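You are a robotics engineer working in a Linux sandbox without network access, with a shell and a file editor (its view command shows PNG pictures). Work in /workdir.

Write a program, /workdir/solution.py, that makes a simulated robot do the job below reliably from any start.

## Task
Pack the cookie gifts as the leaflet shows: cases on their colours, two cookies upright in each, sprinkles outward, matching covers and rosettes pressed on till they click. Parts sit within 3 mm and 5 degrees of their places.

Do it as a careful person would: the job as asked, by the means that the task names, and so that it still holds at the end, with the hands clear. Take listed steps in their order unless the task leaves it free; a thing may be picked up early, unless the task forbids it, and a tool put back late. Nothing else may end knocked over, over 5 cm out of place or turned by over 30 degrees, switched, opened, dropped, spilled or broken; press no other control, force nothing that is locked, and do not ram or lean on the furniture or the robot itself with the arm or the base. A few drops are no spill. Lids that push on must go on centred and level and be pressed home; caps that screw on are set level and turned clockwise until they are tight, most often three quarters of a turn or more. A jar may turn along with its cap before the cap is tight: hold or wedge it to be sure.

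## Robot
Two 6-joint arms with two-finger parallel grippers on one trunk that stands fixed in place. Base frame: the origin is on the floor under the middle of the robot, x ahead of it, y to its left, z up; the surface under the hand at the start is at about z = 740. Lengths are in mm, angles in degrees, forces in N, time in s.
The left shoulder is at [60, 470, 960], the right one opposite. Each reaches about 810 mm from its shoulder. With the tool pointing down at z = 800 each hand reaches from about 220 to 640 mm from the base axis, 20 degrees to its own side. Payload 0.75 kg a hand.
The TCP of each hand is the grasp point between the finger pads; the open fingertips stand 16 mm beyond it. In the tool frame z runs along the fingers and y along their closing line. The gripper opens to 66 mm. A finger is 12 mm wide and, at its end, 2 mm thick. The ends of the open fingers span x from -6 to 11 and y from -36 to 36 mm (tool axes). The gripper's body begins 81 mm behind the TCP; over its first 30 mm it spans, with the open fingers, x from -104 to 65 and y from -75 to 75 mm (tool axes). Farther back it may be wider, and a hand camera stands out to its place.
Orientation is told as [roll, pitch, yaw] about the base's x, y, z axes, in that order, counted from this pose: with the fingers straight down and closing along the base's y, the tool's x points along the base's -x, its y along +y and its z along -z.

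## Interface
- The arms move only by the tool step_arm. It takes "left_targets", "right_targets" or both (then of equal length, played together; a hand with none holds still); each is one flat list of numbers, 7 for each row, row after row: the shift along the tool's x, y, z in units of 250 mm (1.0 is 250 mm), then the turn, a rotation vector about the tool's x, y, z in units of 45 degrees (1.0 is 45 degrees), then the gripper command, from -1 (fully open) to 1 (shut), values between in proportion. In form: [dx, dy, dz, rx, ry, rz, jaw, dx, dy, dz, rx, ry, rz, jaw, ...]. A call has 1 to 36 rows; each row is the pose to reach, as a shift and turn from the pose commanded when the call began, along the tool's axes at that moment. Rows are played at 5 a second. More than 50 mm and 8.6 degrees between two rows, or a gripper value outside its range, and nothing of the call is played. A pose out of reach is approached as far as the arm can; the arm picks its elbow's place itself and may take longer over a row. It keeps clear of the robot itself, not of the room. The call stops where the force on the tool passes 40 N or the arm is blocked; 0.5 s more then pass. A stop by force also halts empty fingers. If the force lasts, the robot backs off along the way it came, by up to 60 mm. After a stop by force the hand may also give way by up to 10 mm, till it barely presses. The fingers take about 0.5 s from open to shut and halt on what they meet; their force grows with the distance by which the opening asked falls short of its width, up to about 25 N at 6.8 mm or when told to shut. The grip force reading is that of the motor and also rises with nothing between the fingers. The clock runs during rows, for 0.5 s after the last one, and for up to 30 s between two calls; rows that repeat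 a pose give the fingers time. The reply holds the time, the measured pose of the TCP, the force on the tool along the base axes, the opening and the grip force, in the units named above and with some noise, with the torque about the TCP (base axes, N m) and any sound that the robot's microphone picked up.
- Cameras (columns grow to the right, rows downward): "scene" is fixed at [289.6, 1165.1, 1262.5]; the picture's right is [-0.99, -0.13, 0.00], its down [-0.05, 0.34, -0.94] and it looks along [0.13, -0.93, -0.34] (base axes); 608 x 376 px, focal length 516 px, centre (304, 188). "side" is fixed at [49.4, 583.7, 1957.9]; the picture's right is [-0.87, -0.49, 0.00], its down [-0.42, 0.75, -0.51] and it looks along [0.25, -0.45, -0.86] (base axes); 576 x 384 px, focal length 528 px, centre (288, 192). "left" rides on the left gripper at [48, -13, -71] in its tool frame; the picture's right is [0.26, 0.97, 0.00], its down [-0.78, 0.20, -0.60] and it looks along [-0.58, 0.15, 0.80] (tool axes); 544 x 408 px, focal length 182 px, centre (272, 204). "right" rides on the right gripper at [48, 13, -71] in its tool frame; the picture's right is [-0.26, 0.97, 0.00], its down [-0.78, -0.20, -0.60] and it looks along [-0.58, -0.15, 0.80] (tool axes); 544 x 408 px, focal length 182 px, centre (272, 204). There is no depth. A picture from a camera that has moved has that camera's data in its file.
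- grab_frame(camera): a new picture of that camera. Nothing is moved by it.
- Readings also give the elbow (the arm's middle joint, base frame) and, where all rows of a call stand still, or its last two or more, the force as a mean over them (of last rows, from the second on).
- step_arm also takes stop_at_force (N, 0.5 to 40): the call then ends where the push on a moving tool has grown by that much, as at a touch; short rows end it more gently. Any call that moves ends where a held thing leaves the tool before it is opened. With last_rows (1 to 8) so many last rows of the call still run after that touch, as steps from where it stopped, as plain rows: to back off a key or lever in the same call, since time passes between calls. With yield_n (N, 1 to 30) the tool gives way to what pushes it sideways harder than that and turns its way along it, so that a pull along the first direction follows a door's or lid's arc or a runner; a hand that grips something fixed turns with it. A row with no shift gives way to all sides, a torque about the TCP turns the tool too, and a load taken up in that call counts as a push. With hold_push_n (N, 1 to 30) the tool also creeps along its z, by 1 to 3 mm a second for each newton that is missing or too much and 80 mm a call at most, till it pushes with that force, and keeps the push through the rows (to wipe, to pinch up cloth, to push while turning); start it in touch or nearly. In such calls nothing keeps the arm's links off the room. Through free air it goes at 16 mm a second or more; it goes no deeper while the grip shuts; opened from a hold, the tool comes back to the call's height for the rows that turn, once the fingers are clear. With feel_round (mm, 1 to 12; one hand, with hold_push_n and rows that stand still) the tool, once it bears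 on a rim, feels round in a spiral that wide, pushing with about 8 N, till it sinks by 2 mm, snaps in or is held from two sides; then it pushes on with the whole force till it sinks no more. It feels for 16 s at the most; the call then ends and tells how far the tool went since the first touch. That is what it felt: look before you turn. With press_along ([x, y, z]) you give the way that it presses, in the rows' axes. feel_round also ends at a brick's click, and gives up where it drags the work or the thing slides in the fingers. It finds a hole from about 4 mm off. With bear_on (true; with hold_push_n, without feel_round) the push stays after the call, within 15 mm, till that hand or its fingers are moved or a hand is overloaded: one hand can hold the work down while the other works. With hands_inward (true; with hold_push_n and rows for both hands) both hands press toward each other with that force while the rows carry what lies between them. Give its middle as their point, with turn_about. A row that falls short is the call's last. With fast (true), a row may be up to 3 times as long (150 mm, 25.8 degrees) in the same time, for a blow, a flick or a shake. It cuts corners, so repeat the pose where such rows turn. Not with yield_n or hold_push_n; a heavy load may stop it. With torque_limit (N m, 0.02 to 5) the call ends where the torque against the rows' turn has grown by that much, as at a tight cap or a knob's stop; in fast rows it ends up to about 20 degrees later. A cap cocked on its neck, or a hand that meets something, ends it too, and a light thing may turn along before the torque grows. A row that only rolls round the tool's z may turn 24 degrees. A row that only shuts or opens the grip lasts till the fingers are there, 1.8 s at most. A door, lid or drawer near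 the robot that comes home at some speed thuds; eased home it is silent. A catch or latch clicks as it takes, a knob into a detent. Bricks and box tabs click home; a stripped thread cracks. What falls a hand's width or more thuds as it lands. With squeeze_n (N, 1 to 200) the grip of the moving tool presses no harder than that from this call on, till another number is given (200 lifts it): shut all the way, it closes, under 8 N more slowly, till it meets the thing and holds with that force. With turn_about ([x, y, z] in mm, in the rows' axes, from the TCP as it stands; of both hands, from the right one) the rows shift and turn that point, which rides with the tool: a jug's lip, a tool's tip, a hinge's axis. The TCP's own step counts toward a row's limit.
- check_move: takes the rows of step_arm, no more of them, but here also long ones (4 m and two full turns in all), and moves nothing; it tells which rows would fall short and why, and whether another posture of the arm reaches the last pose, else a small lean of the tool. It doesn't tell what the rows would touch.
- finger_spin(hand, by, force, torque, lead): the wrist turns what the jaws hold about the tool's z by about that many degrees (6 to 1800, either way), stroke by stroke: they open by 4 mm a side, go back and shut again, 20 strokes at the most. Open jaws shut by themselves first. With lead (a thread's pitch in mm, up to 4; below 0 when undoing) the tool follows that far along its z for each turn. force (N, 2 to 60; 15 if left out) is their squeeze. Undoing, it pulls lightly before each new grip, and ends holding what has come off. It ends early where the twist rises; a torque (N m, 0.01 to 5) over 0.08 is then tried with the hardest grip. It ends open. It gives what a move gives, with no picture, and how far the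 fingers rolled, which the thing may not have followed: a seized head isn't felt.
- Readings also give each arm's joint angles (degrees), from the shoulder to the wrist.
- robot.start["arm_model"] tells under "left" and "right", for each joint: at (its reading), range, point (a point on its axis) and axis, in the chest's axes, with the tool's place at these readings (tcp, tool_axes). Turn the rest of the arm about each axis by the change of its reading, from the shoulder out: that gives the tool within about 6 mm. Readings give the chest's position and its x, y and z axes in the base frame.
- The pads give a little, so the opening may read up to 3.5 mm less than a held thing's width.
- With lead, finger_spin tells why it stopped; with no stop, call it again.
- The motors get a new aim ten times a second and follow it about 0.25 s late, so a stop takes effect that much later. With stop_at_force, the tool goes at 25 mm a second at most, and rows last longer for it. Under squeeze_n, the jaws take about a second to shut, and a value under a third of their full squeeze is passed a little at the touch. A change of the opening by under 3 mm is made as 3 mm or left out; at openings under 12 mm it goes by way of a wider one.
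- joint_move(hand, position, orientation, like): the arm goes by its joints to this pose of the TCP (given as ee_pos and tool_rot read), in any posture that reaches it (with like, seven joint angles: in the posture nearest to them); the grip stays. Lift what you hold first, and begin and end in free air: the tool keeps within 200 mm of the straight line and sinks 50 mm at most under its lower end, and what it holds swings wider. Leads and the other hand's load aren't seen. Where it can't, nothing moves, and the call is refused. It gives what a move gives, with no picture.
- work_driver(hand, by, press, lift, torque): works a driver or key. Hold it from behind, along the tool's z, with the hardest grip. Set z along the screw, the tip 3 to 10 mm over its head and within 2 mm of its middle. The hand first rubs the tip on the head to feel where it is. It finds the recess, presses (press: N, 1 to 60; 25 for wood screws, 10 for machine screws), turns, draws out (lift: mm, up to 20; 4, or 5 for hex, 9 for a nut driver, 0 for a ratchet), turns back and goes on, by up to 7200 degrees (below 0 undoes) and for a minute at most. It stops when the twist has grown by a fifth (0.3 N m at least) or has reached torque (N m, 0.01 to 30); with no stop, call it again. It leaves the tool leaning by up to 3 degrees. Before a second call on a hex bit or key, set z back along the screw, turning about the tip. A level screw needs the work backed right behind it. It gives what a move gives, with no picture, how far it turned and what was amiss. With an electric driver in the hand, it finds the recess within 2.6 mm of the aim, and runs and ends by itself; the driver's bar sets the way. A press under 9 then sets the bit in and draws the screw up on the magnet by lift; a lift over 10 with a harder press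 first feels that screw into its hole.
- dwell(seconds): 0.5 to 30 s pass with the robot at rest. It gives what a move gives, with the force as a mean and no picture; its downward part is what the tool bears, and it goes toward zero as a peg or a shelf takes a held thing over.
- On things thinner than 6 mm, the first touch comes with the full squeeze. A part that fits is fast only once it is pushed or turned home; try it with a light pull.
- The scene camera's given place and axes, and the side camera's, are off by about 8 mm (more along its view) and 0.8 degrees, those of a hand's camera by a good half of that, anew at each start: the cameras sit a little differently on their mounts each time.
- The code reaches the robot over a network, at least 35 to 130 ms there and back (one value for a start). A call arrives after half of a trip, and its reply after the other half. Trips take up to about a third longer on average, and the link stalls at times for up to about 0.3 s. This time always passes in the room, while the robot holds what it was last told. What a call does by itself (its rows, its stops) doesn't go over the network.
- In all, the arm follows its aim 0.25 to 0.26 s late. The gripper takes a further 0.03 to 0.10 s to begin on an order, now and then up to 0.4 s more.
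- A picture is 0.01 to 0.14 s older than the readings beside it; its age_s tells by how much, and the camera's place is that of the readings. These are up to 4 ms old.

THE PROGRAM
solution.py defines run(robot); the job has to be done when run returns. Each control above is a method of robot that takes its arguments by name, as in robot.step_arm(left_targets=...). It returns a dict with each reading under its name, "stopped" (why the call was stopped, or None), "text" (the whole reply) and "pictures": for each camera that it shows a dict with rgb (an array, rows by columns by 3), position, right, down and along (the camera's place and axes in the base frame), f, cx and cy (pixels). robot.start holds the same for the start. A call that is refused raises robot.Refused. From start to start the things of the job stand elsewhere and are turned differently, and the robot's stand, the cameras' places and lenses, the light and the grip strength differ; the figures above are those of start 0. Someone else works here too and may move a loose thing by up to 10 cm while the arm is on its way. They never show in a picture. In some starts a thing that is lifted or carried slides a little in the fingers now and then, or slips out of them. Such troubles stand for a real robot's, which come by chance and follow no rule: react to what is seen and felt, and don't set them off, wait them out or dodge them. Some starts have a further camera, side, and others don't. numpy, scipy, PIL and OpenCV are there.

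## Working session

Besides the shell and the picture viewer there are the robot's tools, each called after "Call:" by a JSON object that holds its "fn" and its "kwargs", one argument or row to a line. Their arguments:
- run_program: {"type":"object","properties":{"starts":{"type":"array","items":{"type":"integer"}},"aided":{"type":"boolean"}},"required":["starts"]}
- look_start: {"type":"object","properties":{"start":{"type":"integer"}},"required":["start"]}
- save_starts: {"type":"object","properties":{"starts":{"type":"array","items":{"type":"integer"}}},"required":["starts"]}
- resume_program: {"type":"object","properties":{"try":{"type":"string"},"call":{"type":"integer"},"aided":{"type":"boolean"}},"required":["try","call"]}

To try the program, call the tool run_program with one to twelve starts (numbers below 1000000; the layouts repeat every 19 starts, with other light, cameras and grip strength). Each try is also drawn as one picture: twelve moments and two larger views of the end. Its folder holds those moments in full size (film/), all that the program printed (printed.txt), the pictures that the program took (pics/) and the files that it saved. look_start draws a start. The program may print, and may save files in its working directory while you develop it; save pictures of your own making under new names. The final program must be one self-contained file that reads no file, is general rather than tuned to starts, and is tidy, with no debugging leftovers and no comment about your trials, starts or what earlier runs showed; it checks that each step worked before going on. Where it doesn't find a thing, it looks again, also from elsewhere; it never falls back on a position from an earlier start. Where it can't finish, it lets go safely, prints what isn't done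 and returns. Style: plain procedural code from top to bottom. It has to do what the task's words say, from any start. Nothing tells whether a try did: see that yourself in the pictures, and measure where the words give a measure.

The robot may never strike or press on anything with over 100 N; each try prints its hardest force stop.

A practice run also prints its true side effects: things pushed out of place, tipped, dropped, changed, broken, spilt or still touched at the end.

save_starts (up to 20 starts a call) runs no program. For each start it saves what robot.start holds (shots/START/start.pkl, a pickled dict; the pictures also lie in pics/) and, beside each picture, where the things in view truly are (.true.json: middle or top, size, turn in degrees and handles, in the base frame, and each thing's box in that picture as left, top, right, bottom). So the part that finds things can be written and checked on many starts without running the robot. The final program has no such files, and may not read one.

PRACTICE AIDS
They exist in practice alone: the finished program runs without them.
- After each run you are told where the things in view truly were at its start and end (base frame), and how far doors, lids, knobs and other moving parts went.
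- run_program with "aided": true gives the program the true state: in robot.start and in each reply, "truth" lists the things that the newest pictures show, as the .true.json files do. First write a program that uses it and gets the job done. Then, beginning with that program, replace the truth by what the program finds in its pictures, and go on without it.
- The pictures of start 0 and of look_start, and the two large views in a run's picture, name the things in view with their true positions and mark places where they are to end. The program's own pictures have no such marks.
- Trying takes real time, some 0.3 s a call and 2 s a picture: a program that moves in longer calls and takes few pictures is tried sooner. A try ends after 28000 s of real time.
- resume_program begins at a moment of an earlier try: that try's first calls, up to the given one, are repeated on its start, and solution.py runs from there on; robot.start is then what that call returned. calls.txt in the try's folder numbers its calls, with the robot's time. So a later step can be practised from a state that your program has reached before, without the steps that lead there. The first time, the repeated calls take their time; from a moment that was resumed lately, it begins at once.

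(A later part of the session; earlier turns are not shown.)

```bash
cd /workdir && wc -l src/*.py && cat mk.sh && cat src/a_geometry.py src/b_arm.py src/c_shapes.py
```

```text
   82 src/a_geometry.py
  207 src/b_arm.py
  214 src/c_shapes.py
  196 src/d_vision.py
  101 src/e_search.py
  187 src/f_scene.py
  197 src/g_motion.py
   93 src/h_survey.py
  309 src/i_handling.py
  173 src/j_task.py
 1759 total
#!/bin/bash
# usage: mk.sh extra files...
cd /workdir; cat src/*.py "$@" dev/rec.py > solution.py; python -m py_compile solution.py && wc -l solution.py
"""Packs three cookie gifts: cases, cookies, covers and rosettes, in the leaflet's order.

Lengths are in mm and angles in degrees. A pose is a 4 x 4 matrix in the base frame.
"""
import itertools

import cv2
import numpy as np
from scipy.spatial import ConvexHull
from scipy.spatial.transform import Rotation


# ---------------------------------------------------------------- geometry

def pose(position=(0, 0, 0), turn=(0, 0, 0)):
    """The pose with this position and this rotation vector."""
    T = np.eye(4)
    T[:3, :3] = cv2.Rodrigues(np.radians(np.array(turn, float)))[0]
    T[:3, 3] = position
    return T


def shift(x=0.0, y=0.0, z=0.0):
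    return pose((x, y, z))


def spin(x=0.0, y=0.0, z=0.0):
    return pose(turn=(x, y, z))


def twist(step):
    return pose(step[:3], step[3:6])


def untwist(T):
    return np.r_[T[:3, 3], Rotation.from_matrix(T[:3, :3]).as_rotvec(degrees=True)]


def inv(T):
    U = np.eye(4)
    U[:3, :3] = T[:3, :3].T
    U[:3, 3] = -T[:3, :3].T @ T[:3, 3]
    return U


def carry(T, points):
    return np.asarray(points, float) @ T[:3, :3].T + T[:3, 3]


def norm(v):
    return np.linalg.norm(v, axis=-1)


def unit(v):
    return v / (norm(v)[..., None] + 1e-12)


def apart(A, B):
    """Distance and angle between two poses."""
    d = untwist(inv(A) @ B)
    return norm(d[:3]), norm(d[3:])


def yaw_of(T):
    return np.degrees(np.arctan2(T[1, 0], T[0, 0]))


def tilt_of(T):
    return np.degrees(np.arccos(np.clip(T[2, 2], -1, 1)))


def level(x, y, z, yaw):
    return pose((x, y, z), (0, 0, yaw))


def wrap(angle, period=360):
    return (angle + period / 2) % period - period / 2


def numeric_jacobian(function, x, step=0.01):
    value = function(x)
    return value, np.array([(function(x + step * e) - value) / step for e in np.eye(len(x))]).T


# ---------------------------------------------------------------- arms

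HANDS = ("left", "right")
SIDE = {"left": 1.0, "right": -1.0}
SHOULDER = {hand: np.array([60.0, 470.0 * SIDE[hand], 960.0]) for hand in HANDS}
UPPER_ARM, ELBOW_BEND = np.hypot(60, 300), np.degrees(np.arctan2(60, 300))
FOREARM, HAND_LENGTH = 300.0, 199.7
REACH = 594.0                                       # shoulder to wrist, with some bend left
JOINT_LOW = np.array([-135, -100, 15, -110, 12, -158])
JOINT_HIGH = np.array([135, 68, 172, 110, 121, 158])
JOINT_SPARE = np.array([20, 2, 4, 25, 8, 14])       # what plans leave unused of each joint's range
DOWN = spin(y=180)                                  # fingers down, closing along the base's y
OPEN = 66.0
SOFTNESS = 0.15                                     # degrees that a joint gives for each N m

ROBOT = {}
ARM = {}


class Trouble(Exception):
    """A step that did not work out."""


def forward(hand, q):
    """The tool's pose at these joint angles."""
    upper = shift(*SHOULDER[hand]) @ spin(z=q[0]) @ spin(y=q[1])
    wrist = upper @ pose((60, 0, 300), (0, q[2], 0)) @ pose((0, 0, FOREARM), (0, 0, q[3]))
    return wrist @ spin(y=q[4]) @ pose((0, 0, HAND_LENGTH), (0, 0, q[5]))


def wrist_of(T):
    return T[:3, 3] - HAND_LENGTH * T[:3, 2]


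def inverse(hand, T):
    """The joint angles for a pose; the arm is taken as straight if it is too far."""
    d = wrist_of(T) - SHOULDER[hand]
    span = min(norm(d), UPPER_ARM + FOREARM - 0.01)
    bend = np.arccos((span ** 2 - UPPER_ARM ** 2 - FOREARM ** 2) / (2 * UPPER_ARM * FOREARM))
    rise = np.arccos((UPPER_ARM ** 2 + span ** 2 - FOREARM ** 2) / (2 * UPPER_ARM * span))
    q = np.degrees([np.arctan2(d[1], d[0]), np.arctan2(norm(d[:2]), d[2]) - rise, bend])
    q += [0, -ELBOW_BEND, ELBOW_BEND]
    M = inv(spin(z=q[0]) @ spin(y=q[1] + q[2])) @ T
    wrist = [np.arctan2(M[1, 2], M[0, 2]), np.arccos(np.clip(M[2, 2], -1, 1)), np.arctan2(M[2, 1], -M[2, 0])]
    return np.r_[q, np.degrees(wrist)]


def reachable(hand, T, spare=0):
    if norm(wrist_of(T) - SHOULDER[hand]) > REACH + 11 * spare:
        return False
    q = inverse(hand, T) - ARM[hand]["offset"]
    return bool(np.all(q > JOINT_LOW - spare * JOINT_SPARE) and np.all(q < JOINT_HIGH + spare * JOINT_SPARE))


def take_readings(reply):
    ROBOT["heard"] = ROBOT.get("heard", "") + str(reply.get("heard", ""))
    for hand in HANDS:
        T = shift(*reply[hand + "_ee_pos"])
        T[:3, :3] = Rotation.from_euler("xyz", reply[hand + "_tool_rot"], degrees=True).as_matrix()
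        ARM[hand].update(q=inverse(hand, T @ DOWN), width=float(reply[hand + "_width"]),
                         grip=float(reply[hand + "_grip_force"]))
    return reply


def tool_pose(hand):
    """Where the tool truly is: the motors' readings with the calibrated offsets."""
    return forward(hand, ARM[hand]["q"] + ARM[hand]["offset"])


def joint_lag(hand, q):
    """By how much an aim has to lead each joint: for its load, and for its friction."""
    upper, fore = np.sin(np.radians([q[1] + ELBOW_BEND, q[1] + q[2]]))
    out = np.sin(np.radians(q[1] + q[2] + q[4]))
    load = upper + 0.8 * fore + 0.15 * out
    sag = np.array([0.0, -0.85 * load, -0.43 * fore, 0.0, 0.45 * out, 0.0])
    return sag + ARM[hand]["sag"], np.array([0.12, 0.06 + 0.54 * abs(load), 0.37, 0.07, 0.17, 0.13])


def restate_aim(hand):
    """Commands the present pose outright, so that the pose that rows count from is known."""
    arm = ARM[hand]
    T = forward(hand, arm["q"] + joint_lag(hand, arm["q"])[0])
    angles = Rotation.from_matrix((T @ DOWN)[:3, :3]).as_euler("xyz", degrees=True)
    take_readings(ROBOT["link"].joint_move(hand=hand, position=T[:3, 3].tolist(), orientation=angles.tolist()))
    arm["aim"] = T


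def play(hand, aims, **options):
    """Plays joint aims as rows of step_arm. Returns the last reply."""
    arm = ARM[hand]
    poses, last = [], inverse(hand, arm["aim"])
    for q in aims:
        far, turned = apart(forward(hand, last), forward(hand, q))
        parts = int(max(far / 46, turned / 8.0)) + 1
        poses += [forward(hand, last + (q - last) * (k + 1) / parts) for k in range(parts)]
        last = q
    for first in range(0, len(poses), 36):
        batch = poses[first:first + 36]
        rows = [np.r_[untwist(inv(arm["aim"]) @ T) / np.repeat([250, 45], 3), 1 - 2 * arm["jaw"] / OPEN]
                for T in batch]
        reply = take_readings(ROBOT["link"].step_arm(**{hand + "_targets": np.ravel(rows).tolist()}, **options))
        arm["aim"] = batch[-1]
        if reply["stopped"]:
            arm["aim"] = forward(hand, arm["q"])
            restate_aim(hand)
            raise Trouble(reply["stopped"])
        if "short by" in reply["text"]:
            say('SHORT', reply['text'][reply['text'].find('short by') - 60:][:100])  #dbg
            restate_aim(hand)
    return reply


def path_to(hand, start, goal, stride):
    """Joint angles along a straight line of the wrist, slow at both ends."""
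    A, B = forward(hand, start), forward(hand, goal)
    far, turned = apart(A, B)
    count = int(1.25 * max(far / stride, max(turned, abs(goal[5] - start[5])) / 7.0)) + 1
    path = []
    for t in np.arange(1, count + 1) / count:
        t = (t + t * t * (3 - 2 * t)) / 2
        axis = unit(A[:3, 2] * (1 - t) + B[:3, 2] * t)
        across = unit(np.cross([0.0, 1.0, 0.0], axis))
        T = np.eye(4)
        T[:3] = np.c_[across, np.cross(axis, across), axis,
                      wrist_of(A) * (1 - t) + wrist_of(B) * t + HAND_LENGTH * axis]
        path.append(np.r_[inverse(hand, T)[:5], start[5] * (1 - t) + goal[5] * t])
    return path


def path_through(hand, goals, stride):
    path = [ARM[hand]["q"]]
    for goal in goals:
        path += path_to(hand, path[-1], inverse(hand, goal) - ARM[hand]["offset"], stride)
    return path


def move(hand, *goals, stride=38.0, free=True, **options):
    """Moves the tool through true poses; each joint's aim leads by what its friction takes."""
    if free and not reachable(hand, goals[-1], spare=1):
        raise Trouble("a pose is out of reach")
    arm, path, aims = ARM[hand], path_through(hand, goals, stride), []
    way, last = np.zeros(6), path[0]
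    for q in path[1:]:
        moving = abs(q - last) > 0.05
        way, last = np.where(moving, np.sign(q - last), way), np.where(moving, q, last)
        sag, friction = joint_lag(hand, q)
        aims.append(q + sag + way * friction)
    reply = play(hand, aims + aims[-1:], **options)
    if free:
        short = path[-1] - arm["q"]
        arm["sag"] += 0.12 * short * (way * (path[-1] - path[0]) > 0.5) * (abs(short) < 1.0)
    return reply


def settle(hand, goal, point, tolerance=0.5):
    """Brings a point of the tool to its place in the goal pose. The wrist, which sticks least, does the rest."""
    arm = ARM[hand]

    def miss(q):
        T = forward(hand, q + arm["offset"])
        return np.r_[carry(goal, point) - carry(T, point), 0.5 * untwist(goal @ inv(T))[5]]

    for _ in range(3):
        move(hand, goal, stride=10)
        if norm(miss(arm["q"])[:2]) < 2.5 and abs(miss(arm["q"])[2]) < 1.5:
            break
    aim = np.r_[(arm["q"] + joint_lag(hand, arm["q"])[0])[:3], inverse(hand, arm["aim"])[3:]]
    for attempt in range(4):
        error, slopes = numeric_jacobian(lambda q: miss(q)[[0, 1, 3]], arm["q"])
        if norm(error) < tolerance and attempt > 0:
            break
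        step = np.clip(-np.linalg.solve(slopes[:, 3:], error), -1.5, 1.5)
        sag, friction = (part[3:] for part in joint_lag(hand, arm["q"]))
        lead = aim[3:] - arm["q"][3:] - sag
        slack = np.sign(step) * np.clip(np.sign(step) * lead, friction, friction + 0.25)
        aim[3:] = arm["q"][3:] + sag + step + np.where(abs(step) > 0.08, slack, 0)
        play(hand, [aim, aim])
    return miss(arm["q"])[:3]


def relax(hand):
    """Takes the aim back to where the tool is, so that it pushes no more."""
    play(hand, [ARM[hand]["q"] + joint_lag(hand, ARM[hand]["q"])[0]])


def set_jaw(hand, opening, **options):
    ARM[hand]["jaw"] = float(np.clip(opening, 0, OPEN))
    return play(hand, [inverse(hand, ARM[hand]["aim"])], **options)


def start_arms(robot):
    ROBOT["link"] = robot
    for hand in HANDS:
        ARM[hand] = dict(offset=np.zeros(6), sag=np.zeros(6), gain=np.ones(3), jaw=OPEN)
    take_readings(robot.start)
    for hand in HANDS:
        ARM[hand]["given_mount"] = inv(tool_pose(hand)) @ camera_pose(robot.start["pictures"][hand])
        ARM[hand]["mount"] = ARM[hand]["given_mount"]
        restate_aim(hand)


def camera_pose(picture):
    T = shift(*picture["position"])
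    T[:3, :3] = Rotation.from_matrix(np.c_[picture["right"], picture["down"], picture["along"]]).as_matrix()
    return T


# ---------------------------------------------------------------- what the things look like
# A shape has edge points, convex solids that hide what is behind them, and coloured patches
# on its top. Its origin is the middle of its underside, and x is its long axis.

COLOURS = ("pink", "red", "teal")
TABLE_Z, BOARD_Z = 740.0, 748.0
BOARD_SIZE = (340.0, 860.0)
POCKET_X = {"pink": -92.0, "red": 0.0, "teal": 92.0}
POCKET_FLOOR, STAND_TOP = 12.0, 19.8
CASE_LEDGE, CASE_TOP, SLOT_Y, SLOT_FLOOR = 16.1, 24.0, 13.5, 3.0
CASE_LIP, COVER_TOP = (64.9, 45.3), 47.5
COOKIE_RADIUS, RACK_PITCH = 27.0, 36.0
RACK_SEATS = [shift(0, slot * RACK_PITCH, 5) for slot in (-1, 0, 1)]
# A cookie that has fallen is called a disc; this is the cookie's frame in the disc's.
LYING = shift(-COOKIE_RADIUS, 0, 4) @ spin(y=90) @ spin(z=-90)

# How red, green and blue rise across an edge toward its inner side; "any" takes every change.
CONTRAST = {"white": (0, .5, .5), "dark": (-.33, -.33, -.33), "wood": (.8, 0, -.8), "teal": (-1, .6, .4),
            "red": (1, -1, 0), "pink": (.2, -1, .8), "gold": (.5, 0, -1), "icing": (-.4, .4, .7),
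            "any": (0, 0, 0)}


def line(a, b, inward, contrast, spacing=3.5):
    a, b = np.array(a, float), np.array(b, float)
    count = max(2, round(norm(b - a) / spacing))
    return [np.r_[a + (b - a) * (k + 0.7) / (count + 0.4), unit(b - a), inward, CONTRAST[contrast]]
            for k in range(count)]


def rectangle(length, width, z, contrast, inward=1, x=0.0, y=0.0, spacing=3.5):
    a, b, edges = length / 2, width / 2, []
    for s in (-1, 1):
        edges += line((x - a, y + s * b, z), (x + a, y + s * b, z), (0, -s * inward, 0), contrast, spacing)
        edges += line((x + s * a, y - b, z), (x + s * a, y + b, z), (-s * inward, 0, 0), contrast, spacing)
    return edges


def circle(radius, z, contrast, count):
    rays = [np.array([np.cos(a), np.sin(a), 0]) for a in np.arange(count) * 2 * np.pi / count]
    return [np.r_[radius * r + (0, 0, z), -r[1], r[0], 0, -r, CONTRAST[contrast]] for r in rays]


def rounded(place, radius, angles, contrast):
    """Points of a surface that curves about the place's y; they are edges only where seen at a graze."""
    rays = [(place @ spin(y=-angle))[:3, 0] for angle in angles]
    return [np.r_[place[:3, 3] + radius * ray, 0, 0, 0, -ray, CONTRAST[contrast]] for ray in rays]


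def box(length, width, bottom, top, x=0.0, y=0.0):
    return np.array(list(itertools.product((x - length / 2, x + length / 2), (y - width / 2, y + width / 2),
                                           (bottom, top))))


def walls(outer, inner, bottom, top, x=0.0):
    thick, middle = np.subtract(outer, inner) / 2, np.add(outer, inner) / 4
    return ([box(outer[0], thick[1], bottom, top, x, s * middle[1]) for s in (-1, 1)]
            + [box(thick[0], outer[1], bottom, top, x + s * middle[0]) for s in (-1, 1)])


def patches(colour, z, xs, ys):
    return [(colour, z, x, y) for x in xs for y in ys]


def shape(edges, solids=(), marks=(), period=180):
    edges = np.array(edges)
    corners = np.concatenate([edges[:, :3], *solids])
    planes = [np.resize(np.unique(ConvexHull(s).equations.round(6), axis=0), (12, 4)) for s in solids]
    return dict(points=edges[:, :3], along=edges[:, 3:6], inward=edges[:, 6:9], contrast=edges[:, 9:],
                solids=np.reshape(planes, (-1, 12, 4)), patches=marks, period=period,
                low=corners.min(0), high=corners.max(0))


def board_shape():
    return shape(rectangle(*BOARD_SIZE, 0, "wood", spacing=10), [box(*BOARD_SIZE, -8, 0)])


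def stand_shape():
    edges = rectangle(290, 84, STAND_TOP, "any", spacing=6) + rectangle(290, 84, 0, "dark", spacing=6)
    solids, marks = [box(290, 84, 0, POCKET_FLOOR)], []
    for colour, x in POCKET_X.items():
        edges += rectangle(73.1, 53.4, STAND_TOP, "any", x=x, spacing=4.5)
        edges += rectangle(70.6, 51, POCKET_FLOOR + 0.7, colour, x=x, spacing=4.5)
        solids += walls((106, 84), (73.1, 53.4), 0, STAND_TOP, x)
        marks += patches(colour, 14, (x - 30, x, x + 30), (-20, 0, 20))
        marks += patches("wood", STAND_TOP, (x - 43, x, x + 43), (-33, 33))
    return shape(edges, solids, marks, 360)


def case_shape(colour):
    body, lip, hollow = (70.7, 50.8), CASE_LIP, (58, 38.1)
    edges = rectangle(*lip, CASE_TOP, "white") + rectangle(*hollow, CASE_TOP, "white", -1)
    edges += rectangle(*body, CASE_LEDGE, "any", spacing=5) + rectangle(*body, 0, "any", spacing=5)
    for s in (-1, 1):
        edges += line((-27, 7.9 * s, 19.5), (27, 7.9 * s, 19.5), (0, -s, 0), "white")
        for t in (-1, 1):
            corner = (s * body[0] / 2, t * body[1] / 2)
            edges += line((*corner, 0), (*corner, CASE_LEDGE), (-s, -t, 0), "any", 5)
    solids = walls(body, hollow, 0, CASE_LEDGE) + walls(lip, hollow, 0, CASE_TOP)
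    solids += [box(58, 15.8, 0, 19.5), box(58, 38, 0, SLOT_FLOOR)]
    xs = (-24, -12, 0, 12, 24)
    marks = patches("white", 20, xs, (-4, 4)) + patches("white", 24, xs, (-21, 21))
    marks += patches("white", 24, (-31, 31), (-14, 0, 14)) + patches(colour, 20, xs, (-13.5, 13.5))
    marks += patches(colour, 17, xs, (-24.5, 24.5)) + patches(colour, 17, (-34.5, 34.5), (-14, 0, 14))
    return shape(edges, solids, marks)


def cover_shape(colour):
    a, b, rim = 35.5, 25.6, 8.6
    edges = circle(3, COVER_TOP + 4.5, "white", 10)
    for s in (-1, 1):
        edges += line((-a, 6 * s, COVER_TOP), (a, 6 * s, COVER_TOP), (0, -s, 0), colour)
        edges += line((s * a, -6, COVER_TOP), (s * a, 6, COVER_TOP), (-s, 0, 0), "any", 2)
        for z, up in ((0, 1), (rim, -1)):
            edges += line((-a, s * b, z), (a, s * b, z), (0, 0, up), colour, 4.5)
        for t in (-1, 1):
            edges += line((s * a, 6 * t, rim), (s * a, 6 * t, COVER_TOP), (0, -t, 0), colour)
            for z, up in ((0, 1), (rim, -1)):
                edges += line((s * a, 7 * t, z), (s * a, b * t, z), (0, 0, up), colour)
    xs = (-31, -22, -13, 13, 22, 31)
    marks = patches(colour, 46, xs, (-3, 0, 3)) + patches("not " + colour, 46, xs, (-12, 12))
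    marks += patches("white", 50, (0,), (-1, 0, 1))
    return shape(edges, [box(2 * a, 2 * b, 0, COVER_TOP)], marks)


def rack_shape():
    edges = rectangle(80, 110, 20, "any", spacing=5) + rectangle(80, 110, 0, "dark", spacing=5)
    marks = []
    for y in (-RACK_PITCH, 0, RACK_PITCH):
        edges += rectangle(56, 10, 20, "dark", y=y)
        marks += patches("icing", 50, (-16, -8, 0, 8, 16), (y,))
        marks += patches("wood", 20, (-35, 35), (y - 12, y + 12))
    return shape(edges, [box(80, 110, 0, 20)], marks)


def cookie_outline(frame):
    """Edges and solids of a cookie: five plain lobes below, five iced ones on top, its sprinkles toward +y."""
    middle, edges = frame @ shift(0, -1, COOKIE_RADIUS), []
    for lobe in (middle @ spin(y=around) @ shift(22.8) for around in range(18, 163, 36)):
        for y in (-2.1, -0.7, 0.7, 2.1):
            edges += rounded(lobe @ shift(y=y), 6.1, range(-70, 71, 10), "any")
        for rim in (lobe @ spin(y=angle) @ shift(6.1, y) for angle in range(-75, 76, 25) for y in (-3, 3)):
            edges.append(np.r_[rim[:3, 3], rim[:3, 2], -rim[:3, 0], CONTRAST["any"]])
    for around in range(196, 345, 4):
        wave = np.radians(10 * (around - 270))
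        rim = middle @ spin(y=around) @ pose((26.5 + 1.1 * np.cos(wave), 0, 0), (0, 22 * np.sin(wave), 0)) @ spin(x=90)
        edges += rounded(rim @ shift(z=-3), 0.8, range(-90, 0, 10), "any")
        edges += rounded(rim @ shift(z=2.7), 0.8, range(0, 91, 10), "any")
    for y in (-3.2, 3.7):
        border = carry(middle, [(-26, y, 3.8), (-14, y, 1.2), (8, y, 6), (26, y, 6.5)])
        edges += [e for a, b in zip(border, border[1:]) for e in line(a, b, frame[:3, 2], "icing", 2.5)]
    solids = [carry(middle @ spin(x=90), [e[:3] for z in (-half, half) for e in circle(radius, z, "any", 10)])
              for radius, half in ((26, 1.8), (22.5, 2.7))]
    return edges, solids


def cookie_shape():
    marks = patches("icing", 50, (-16, -8, 0, 8, 16), (-2, 0.5)) + patches("not icing", 50, (-12, 0, 12), (-12, 10))
    return shape(*cookie_outline(np.eye(4)), marks)


def disc_shape():
    marks = patches("icing", 7, (10,), (-20, -10, 0, 10, 20)) + patches("icing", 7, (17,), (-14, -5, 5, 14))
    marks += patches("icing", 7, (23,), (-6, 0, 6)) + patches("gold", 7, (-2,), (-22, -8, 8, 22))
    marks += patches("gold", 7, (-14,), (-17, 0, 17)) + patches("gold", 7, (-23,), (0,))
    for x, y, *_ in circle(33, 0, "any", 14):
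        marks.append(("not icing" if x > 0 else "not gold", 5, x, y))
    return shape(*cookie_outline(LYING), marks, 360)


def cookie_end_shape(side):
    """The end of a cookie at this side of its x, where an iced lobe stands over a plain one."""
    edges = []
    for around, radius, contrast in ((18, 22.4, "wood"), (-18, 20.3 if side > 0 else 23.1, "icing")):
        for y in np.linspace(-3, 1, 6):
            lobe = level(0, y, COOKIE_RADIUS, 90 - 90 * side) @ spin(y=around) @ shift(radius)
            edges += rounded(lobe, 6.1, range(-70, 71, 10), contrast)
    return shape(edges)


def rosette_shape():
    edges = circle(4, 14, "any", 14)
    for turn in range(0, 360, 45):
        for y in (-2.8, -0.9, 0.9, 2.8):
            edges += rounded(spin(z=turn) @ shift(15.4, y, 8), 2.6, range(-60, 61, 10), "gold")
        for s in (-1, 1):
            edges += line(*carry(spin(z=turn), [(15, 3.75 * s, 8), (18, 3.75 * s, 8), (0, -s, 0)]), "gold")
    hull = [e[:3] for e in circle(14, 0, "any", 5) + circle(12, 13.5, "any", 5)]
    marks = [("gold", 8, *e[:2]) for e in circle(12, 0, "any", 12) + circle(7, 0, "any", 6)]
    marks += [("not gold", 4, *e[:2]) for e in circle(24, 0, "any", 12)]
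    return shape(edges, [np.array(hull)], marks, 45)


FINGER_EDGES = (((8.39, 0.21, 16.39), (2.96, 0.08, 16.15), (0, 0, -1)),
                ((-2.87, 0.48, 12.15), (-21.48, 5.62, -39.94), (1, 0, 0)),
                ((9.16, 4.53, 11.36), (16.2, 19.17, -22.88), (-1, 0, 0)),
                ((8.27, 0.71, -21.99), (9.45, 6.65, -40.72), (1, 0, 0)),
                ((1.77, 6.15, -55.92), (12.71, 7.67, -55.52), (0, 0, -1)),
                ((-18.6, 7.77, -59.09), (-18.65, 7.8, -63.67), (1, 0, 0)))
FINGER_HULL = np.array([(-3.5, -0.3, 17), (9.5, -0.3, 17), (-3.5, 3.5, 17), (9.5, 3.5, 17),
                        (-34, 7, -66), (22, 7, -66), (-34, 44, -66), (29, 44, -66), (-9, 0.2, -22), (9, 0.2, -22)])
TIPS = shift(3, 0, 16)                              # the middle between the fingertips, in the tool's frame


def fingers_shape(width):
    """Both fingers at this opening, in the tool's frame."""
    edges, solids = [], []
    for s in (-1, 1):
        flip, half = np.array([1, s, 1]), np.array([0, width / 2, 0])
        for a, b, inward in FINGER_EDGES:
            edges += line((a + half) * flip, (b + half) * flip, inward, "dark", 1.2)
        solids.append((FINGER_HULL + half) * flip)
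    return shape(edges), shape(edges, solids)["solids"]
```

```bash
cd /workdir && cat src/d_vision.py src/e_search.py
```

```text
# ---------------------------------------------------------------- fitting shapes to pictures

BOARD_COLOUR = np.array([200.0, 165.0, 120.0])


def look(hand):
    """A new view from this hand's camera."""
    arm = ARM[hand]
    picture = ROBOT["link"].grab_frame(camera=hand)["pictures"][hand]
    return dict(hand=hand, q=arm["q"],
                image=np.asarray(picture["rgb"], np.float32) * arm["gain"].astype(np.float32),
                focal=picture["f"], centre=np.array([picture["cx"], picture["cy"]]) - 0.5,
                fingers=fingers_shape(arm["width"]))


def view_tool(view):
    return forward(view["hand"], view["q"] + ARM[view["hand"]]["offset"])


def view_camera(view):
    return view_tool(view) @ ARM[view["hand"]]["mount"]


def project(view, points):
    return points[..., :2] / np.maximum(points[..., 2:], 1e-3) * view["focal"] + view["centre"]


def in_picture(view, points, margin=3):
    pixels = project(view, points)
    size = np.array(view["image"].shape[1::-1])
    return (points[..., 2] > 15) & np.all((pixels > margin) & (pixels < size - 1 - margin), -1)


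def hidden(points, solids):
    """Which points (camera frame) lie behind one of the solids (planes in the camera frame)."""
    slope = np.tensordot(points, solids[..., :3], (1, 2))
    reach = -(solids[..., 3] + 0.1) / np.where(abs(slope) < 1e-9, 1e-9, slope)
    enter = np.where(slope < 0, reach, 0).max(2, initial=0)
    leave = np.where(slope < 0, 1, reach).min(2, initial=1)
    return (enter < leave).any(1)


def blockers(view, things):
    """The solids of the fingers and of these things, in the view's camera frame."""
    camera = view_camera(view)
    return np.concatenate([view["fingers"][1] @ ARM[view["hand"]]["mount"]]
                          + [t["shape"]["solids"] @ inv(t["pose"]) @ camera for t in things])


def finger_mask(view):
    if "mask" not in view:
        height, width = view["image"].shape[:2]
        grid = np.stack(np.meshgrid(np.arange(1.5, width, 4), np.arange(1.5, height, 4)), -1)
        rays = np.c_[(grid.reshape(-1, 2) - view["centre"]) / view["focal"], np.ones(grid.size // 2)]
        mask = hidden(rays * 500, blockers(view, [])).reshape(grid.shape[:2])
        view["mask"] = cv2.resize(mask.astype(np.float32), (width, height))
    return view["mask"]


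def sample(image, pixels):
    pixels = pixels.astype(np.float32)
    return cv2.remap(image, pixels[..., 0], pixels[..., 1], cv2.INTER_LINEAR, borderMode=cv2.BORDER_REPLICATE)


def outline(view, form, seen, solids):
    """The visible edge points of a shape at a pose in the camera frame: numbers, pixels, normals."""
    points = carry(seen, form["points"])
    along, inward = form["along"] @ seen[:3, :3].T, form["inward"] @ seen[:3, :3].T
    smooth = ~along.any(1)
    along[smooth] = np.cross(inward[smooth], unit(points[smooth]))
    ids = np.flatnonzero(in_picture(view, points) & (~smooth | (abs(np.sum(inward * unit(points), 1)) < 0.09)))
    ids = ids[~hidden(points[ids], np.concatenate([solids, form["solids"] @ inv(seen)]))]
    pixels = project(view, points[ids])
    along, inward = (project(view, points[ids] + 0.1 * way[ids]) - pixels for way in (along, inward))
    normals = unit(along[:, ::-1] * (-1, 1))
    return ids, pixels, normals * np.where(np.sum(inward * normals, 1) < 0, -1, 1)[:, None]


def find_edges(view, contrast, pixels, normals, radius):
    """How far along each normal the best matching edge lies; NaN where there is none."""
    step = max(0.5, radius / 16)
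    count = int(round(radius / step)) + 2
    offsets = np.arange(-count, count + 1) * step
    spots = pixels[:, None] + offsets[:, None] * normals[:, None]
    across = normals[:, None, ::-1] * (-1, 1) * max(1, step)
    values = sum(sample(view["image"], spots + k * across) for k in (-1, 0, 1)) / 3
    change = values[:, 4:] - values[:, :-4]
    strength = np.where(contrast.any(1)[:, None], np.sum(change * contrast[:, None], 2), 0.58 * norm(change))
    strength /= values.mean((1, 2))[:, None] + 25
    if radius > 12 and view.get("masked", True):
        covered = sample(finger_mask(view), spots)
        strength *= (covered[:, 4:] + covered[:, :-4]) < 0.01
    low, mid, high, offsets = strength[:, :-2], strength[:, 1:-1], strength[:, 2:], offsets[3:-3]
    peaks = np.where((mid > low) & (mid >= high) & (mid > 0.06), np.minimum(mid, 0.35), 0)
    best = np.arange(len(pixels)), np.argmax(peaks * np.exp(-0.85 * (offsets / radius) ** 2), 1)
    between = (low[best] - high[best]) / np.minimum(low[best] - 2 * mid[best] + high[best], -1e-9)
    return np.where(peaks[best] > 0, offsets[best[1]] + 0.5 * step * between, np.nan)


def match(view, form, seen, solids, radius):
    """Edge offsets of a shape (pixels), and how they change with a twist of the shape."""
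    ids, pixels, normals = outline(view, form, seen, solids)
    if not len(ids):
        return np.zeros(0), np.zeros((0, 6))
    points = carry(seen, form["points"][ids])
    pull = np.c_[normals, -np.sum(normals * points[:, :2], 1) / points[:, 2]] * view["focal"] / points[:, 2:]
    pull = pull @ seen[:3, :3]
    return (find_edges(view, form["contrast"][ids], pixels, normals, radius),
            np.c_[pull, np.radians(np.cross(form["points"][ids], pull))])


def adjust(sightings, poses_of, spread, radii, x=None):
    """Fits the unknowns x (expected 0, give or take spread) to the edges in the pictures.

    sightings lists (view, shape, hiding solids); poses_of(x) gives each shape's pose in its camera's
    frame. Returns x, its covariance, and for each sighting how many edge points fit and are in view.
    """
    x = np.zeros(len(spread)) if x is None else x.copy()
    prior = np.diag(1 / np.square(spread))
    for radius in radii:
        poses = np.array(poses_of(x))
        steps = np.array([np.linalg.inv(poses) @ poses_of(x + 0.01 * e) for e in np.eye(len(x))])
        chain = np.concatenate([steps[..., :3, 3], np.degrees(steps[..., [2, 0, 1], [1, 2, 0]])], -1) / 0.01
        found = [match(view, form, seen, solids, radius) for (view, form, solids), seen in zip(sightings, poses)]
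        offsets = np.concatenate([f[0] for f in found])
        slopes = np.concatenate([f[1] @ chain[:, k].T for k, f in enumerate(found)])
        good, step = ~np.isnan(offsets), np.zeros(len(x))
        for scale in radius * np.array([0.6, 0.4, 0.25, 0.18]):
            rest = offsets[good] - slopes[good] @ step
            weighed = slopes[good].T / (1 + (rest / scale) ** 2) ** 2 / (2.5 * scale) ** 2
            information = weighed @ slopes[good] + prior
            step = np.linalg.solve(information, weighed @ offsets[good] - prior @ x)
        x += step
    fits = [(np.sum(abs(f[0] - f[1] @ chain[:, k].T @ step) < 1.0), len(f[0])) for k, f in enumerate(found)]
    return x, np.linalg.inv(information), np.array(fits)


# ---------------------------------------------------------------- calibration

def calibrate_mount(hand, views):
    """Finds the camera's true place on the hand from the fingers, which stand out in the mean of all views."""
    view = dict(views[0], image=np.mean([v["image"] for v in views], 0), masked=False)
    form, given = view["fingers"][0], ARM[hand]["given_mount"]
    spread = np.array([3, 3, 6, 0.35, 0.35, 0.35])
    sighting, results = [(view, form, form["solids"])], []
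    for start in itertools.product((-4, 0, 4), (-4, 0, 4), (-12, -4, 4, 12), (0,), (0,), (0,)):
        x, _, fits = adjust(sighting, lambda x: [inv(given @ twist(x))], spread, (24, 12, 6, 3, 2.5),
                            np.array(start, float))
        results.append((fits[0, 0], list(x)))
    ARM[hand]["mount"] = ARM[hand]["finger_mount"] = given @ twist(max(results)[1])
    say('mount', max(results)[0], np.round(max(results)[1], 1))  #dbg


def nudged(thing, step):
    """The thing's pose after a small step in its free directions."""
    full = np.zeros(6)
    full[thing["free"]] = step
    return thing["pose"] @ twist(full)


def calibrate_arms(views, things, radii, slack):
    """Fits the joint offsets of both arms and the poses of these things to all views at once."""
    arm_spread = np.array([1.5, 1.5, 1.5, 3, 3, 3, 0.3, 0.3, 0.3, 0.15, 0.15, 0.15])
    spread = np.concatenate([arm_spread, arm_spread] + [np.array(slack)[t["free"]] for t in things])
    cuts = np.cumsum([12, 12] + [len(t["free"]) for t in things])[:-1]
    sightings = [(v, t["shape"], blockers(v, [o for o in things if o is not t])) for v in views for t in things]

    def poses_of(x):
        parts = np.split(x, cuts)
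        arms = dict(zip(HANDS, parts))
        places = [nudged(t, step) for t, step in zip(things, parts[2:])]
        cameras = [forward(v["hand"], v["q"] + arms[v["hand"]][:6]) @ ARM[v["hand"]]["finger_mount"]
                   @ twist(arms[v["hand"]][6:]) for v in views]
        return [inv(camera) @ place for camera in cameras for place in places]

    x = np.zeros(len(spread))
    for k, hand in enumerate(HANDS):
        x[12 * k:12 * k + 12] = np.r_[ARM[hand]["offset"], untwist(inv(ARM[hand]["finger_mount"]) @ ARM[hand]["mount"])]
    x, _, fits = adjust(sightings, poses_of, spread, radii, x)
    parts = np.split(x, cuts)
    for hand, part in zip(HANDS, parts):
        ARM[hand].update(offset=part[:6], mount=ARM[hand]["finger_mount"] @ twist(part[6:]))
    for thing, step in zip(things, parts[2:]):
        thing["pose"] = nudged(thing, step)
    return fits.reshape(len(views), len(things), 2)


def board_colour(view, board):
    """The colour of the board's lit parts in this view."""
    grid = np.stack(np.meshgrid(np.arange(-160, 161, 8), np.arange(-420, 421, 8), 0), -1).reshape(-1, 3)
    points = carry(inv(view_camera(view)) @ board["pose"], grid)
    pixels = project(view, points[in_picture(view, points)])[None]
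    colours = sample(view["image"], pixels)[0][sample(finger_mask(view), pixels)[0] < 0.01]
    return np.median(colours[colours[:, 0] >= np.percentile(colours[:, 0], 40)], 0)


# ---------------------------------------------------------------- searching for things

def ramp(value, zero, one):
    return np.clip((value - zero) / (one - zero), 0, 1)


def colour_map(view, colour):
    """How much each pixel looks like this colour, from 0 to 1."""
    if "colours" not in view:
        r, g, b = cv2.split(cv2.GaussianBlur(view["image"], (0, 0), 0.6) + 4)
        hue = (g - b) / (abs(r - np.minimum(g, b)) + 2)
        rose = ramp(hue, 0.36, 0.22) * ramp(g / r, 0.92, 0.82) * ramp(r, 35, 55)
        view["colours"] = dict(
            white=ramp(np.minimum(b, g) / r, 0.7, 0.82) * ramp(g, 90, 140) * ramp(b / r, 1.2, 1.08),
            teal=ramp(g / r, 1.02, 1.15) * ramp(b / g, 1.08, 1.0),
            pink=rose * ramp(b / r, 0.3, 0.55), red=rose * ramp(b / r, 0.72, 0.45), rose=rose,
            wood=ramp(hue, 0.2, 0.33) * ramp(g / r, 0.92, 0.86),
            icing=ramp(g / r, 0.85, 0.91) * ramp(b / g, 0.95, 0.88) * ramp(g, 110, 150),
            gold=ramp(b / r, 0.46, 0.34) * ramp(g / r, 0.45, 0.6))
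    return 1 - view["colours"][colour[4:]] if colour.startswith("not ") else view["colours"][colour]


def plan_view(views, colour, z, corner, size, cell):
    """The colour map of a level plane, seen from above and averaged over the views."""
    total, weight = np.full(size[::-1], 0.003, np.float32), np.full(size[::-1], 0.01, np.float32)
    for view in views:
        plane = (inv(view_camera(view)) @ shift(*corner, z))[:3, [0, 1, 3]] * (cell, cell, 1)
        lens = np.array([[view["focal"], 0, view["centre"][0]], [0, view["focal"], view["centre"][1]], [0, 0, 1]])
        depth = plane[2, 0] * np.arange(size[0]) + plane[2, 1] * np.arange(size[1])[:, None] + plane[2, 2]
        value, clear = (cv2.warpPerspective(image, lens @ plane, size, flags=cv2.INTER_LINEAR | cv2.WARP_INVERSE_MAP)
                        for image in (colour_map(view, colour), 1 - finger_mask(view)))
        clear *= (depth > 20) * (250 / np.maximum(depth, 120)) ** 2
        total += value * clear
        weight += clear
    return total / weight


def patch_spots(form):
    return np.reshape([(x, y, z) for _, z, x, y in form["patches"]], (-1, 3))


def turned_round(form, z):
    """Level attitudes of a shape at this height."""
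    step = min(7.5, 270 / norm(patch_spots(form)[:, :2]).max())
    return [level(0, 0, z, yaw) for yaw in np.arange(0, form["period"], step)]


def tipped(form, tilt):
    """Attitudes of a shape that is tipped by this much, any way, and rests on the board or on a low thing."""
    tips = [spin(y=tilt) @ spin(z=way) for way in range(0, form["period"] if tilt else 1, 30)]
    return [level(0, 0, floor - carry(tip, form["points"])[:, 2].min(), yaw) @ tip
            for tip in tips for floor in BOARD_Z + np.array([-2, 10, 22]) for yaw in range(0, 360, 15)]


def likely_places(views, form, centre, half, attitudes, count):
    """The poses within centre +- half at which the shape's patches match best, in one of these attitudes."""
    cell, maps = 2.5, {}
    spots = np.array([carry(attitude, patch_spots(form)) for attitude in attitudes])
    margin = int(abs(spots[..., :2]).max() / cell) + 2
    inner = (2 * np.array(half) / cell).astype(int)
    corner, size = np.subtract(centre, half) - margin * cell, tuple(int(n) for n in inner + 2 * margin)
    best, which = np.zeros(inner[::-1], np.float32), np.zeros(inner[::-1], int)
    for k, cells in enumerate(np.round(spots / (cell, cell, 1)).astype(int) + (margin, margin, 0)):
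        score = 0
        for (colour, *_), (i, j, z) in zip(form["patches"], cells):
            if (colour, z) not in maps:
                maps[colour, z] = plan_view(views, colour, z, corner, size, cell)
            score = score + maps[colour, z][j:j + inner[1], i:i + inner[0]]
        which[score > best] = k
        best = np.maximum(best, score)
    places = []
    for _ in range(count):
        j, i = np.unravel_index(np.argmax(best), best.shape)
        places.append(shift(*(corner + (np.array([i, j]) + margin) * cell)) @ attitudes[which[j, i]])
        cv2.circle(best, (int(i), int(j)), 6, 0, -1)
    return places


def refine(views, thing, others, reach=6.0, spread=(8, 8, 4, 6, 6, 10)):
    """The thing's pose fitted to its edges, the share of them that fit, and how many were in view."""
    sightings = [(view, thing["shape"], blockers(view, others)) for view in views]
    eyes = [inv(view_camera(view)) for view in views]
    depth = min(norm(carry(eye, thing["pose"][:3, 3])) for eye in eyes)
    radius = max(3.0, reach * views[0]["focal"] / depth)
    x, covariance, fits = adjust(sightings, lambda x: [eye @ nudged(thing, x) for eye in eyes],
                                 np.array(spread)[thing["free"]], np.geomspace(radius, 2.5, 5))
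    fit, seen = fits.sum(0)
    return dict(pose=nudged(thing, x), share=fit / max(seen, 1), seen=seen, doubt=np.sqrt(np.diag(covariance)))


def colour_share(views, form, place, others):
    """How well the shape's patches that are in view show their colours, from 0 to 1."""
    values = []
    for view in views:
        points = carry(inv(view_camera(view)) @ place, patch_spots(form))
        clear = in_picture(view, points) & ~hidden(points, blockers(view, others))
        pixels = np.round(project(view, points)).astype(int)
        values += [colour_map(view, form["patches"][k][0])[pixels[k, 1], pixels[k, 0]] for k in np.flatnonzero(clear)]
    return float(np.sum(values) + 0.5) / (len(values) + 1)
```

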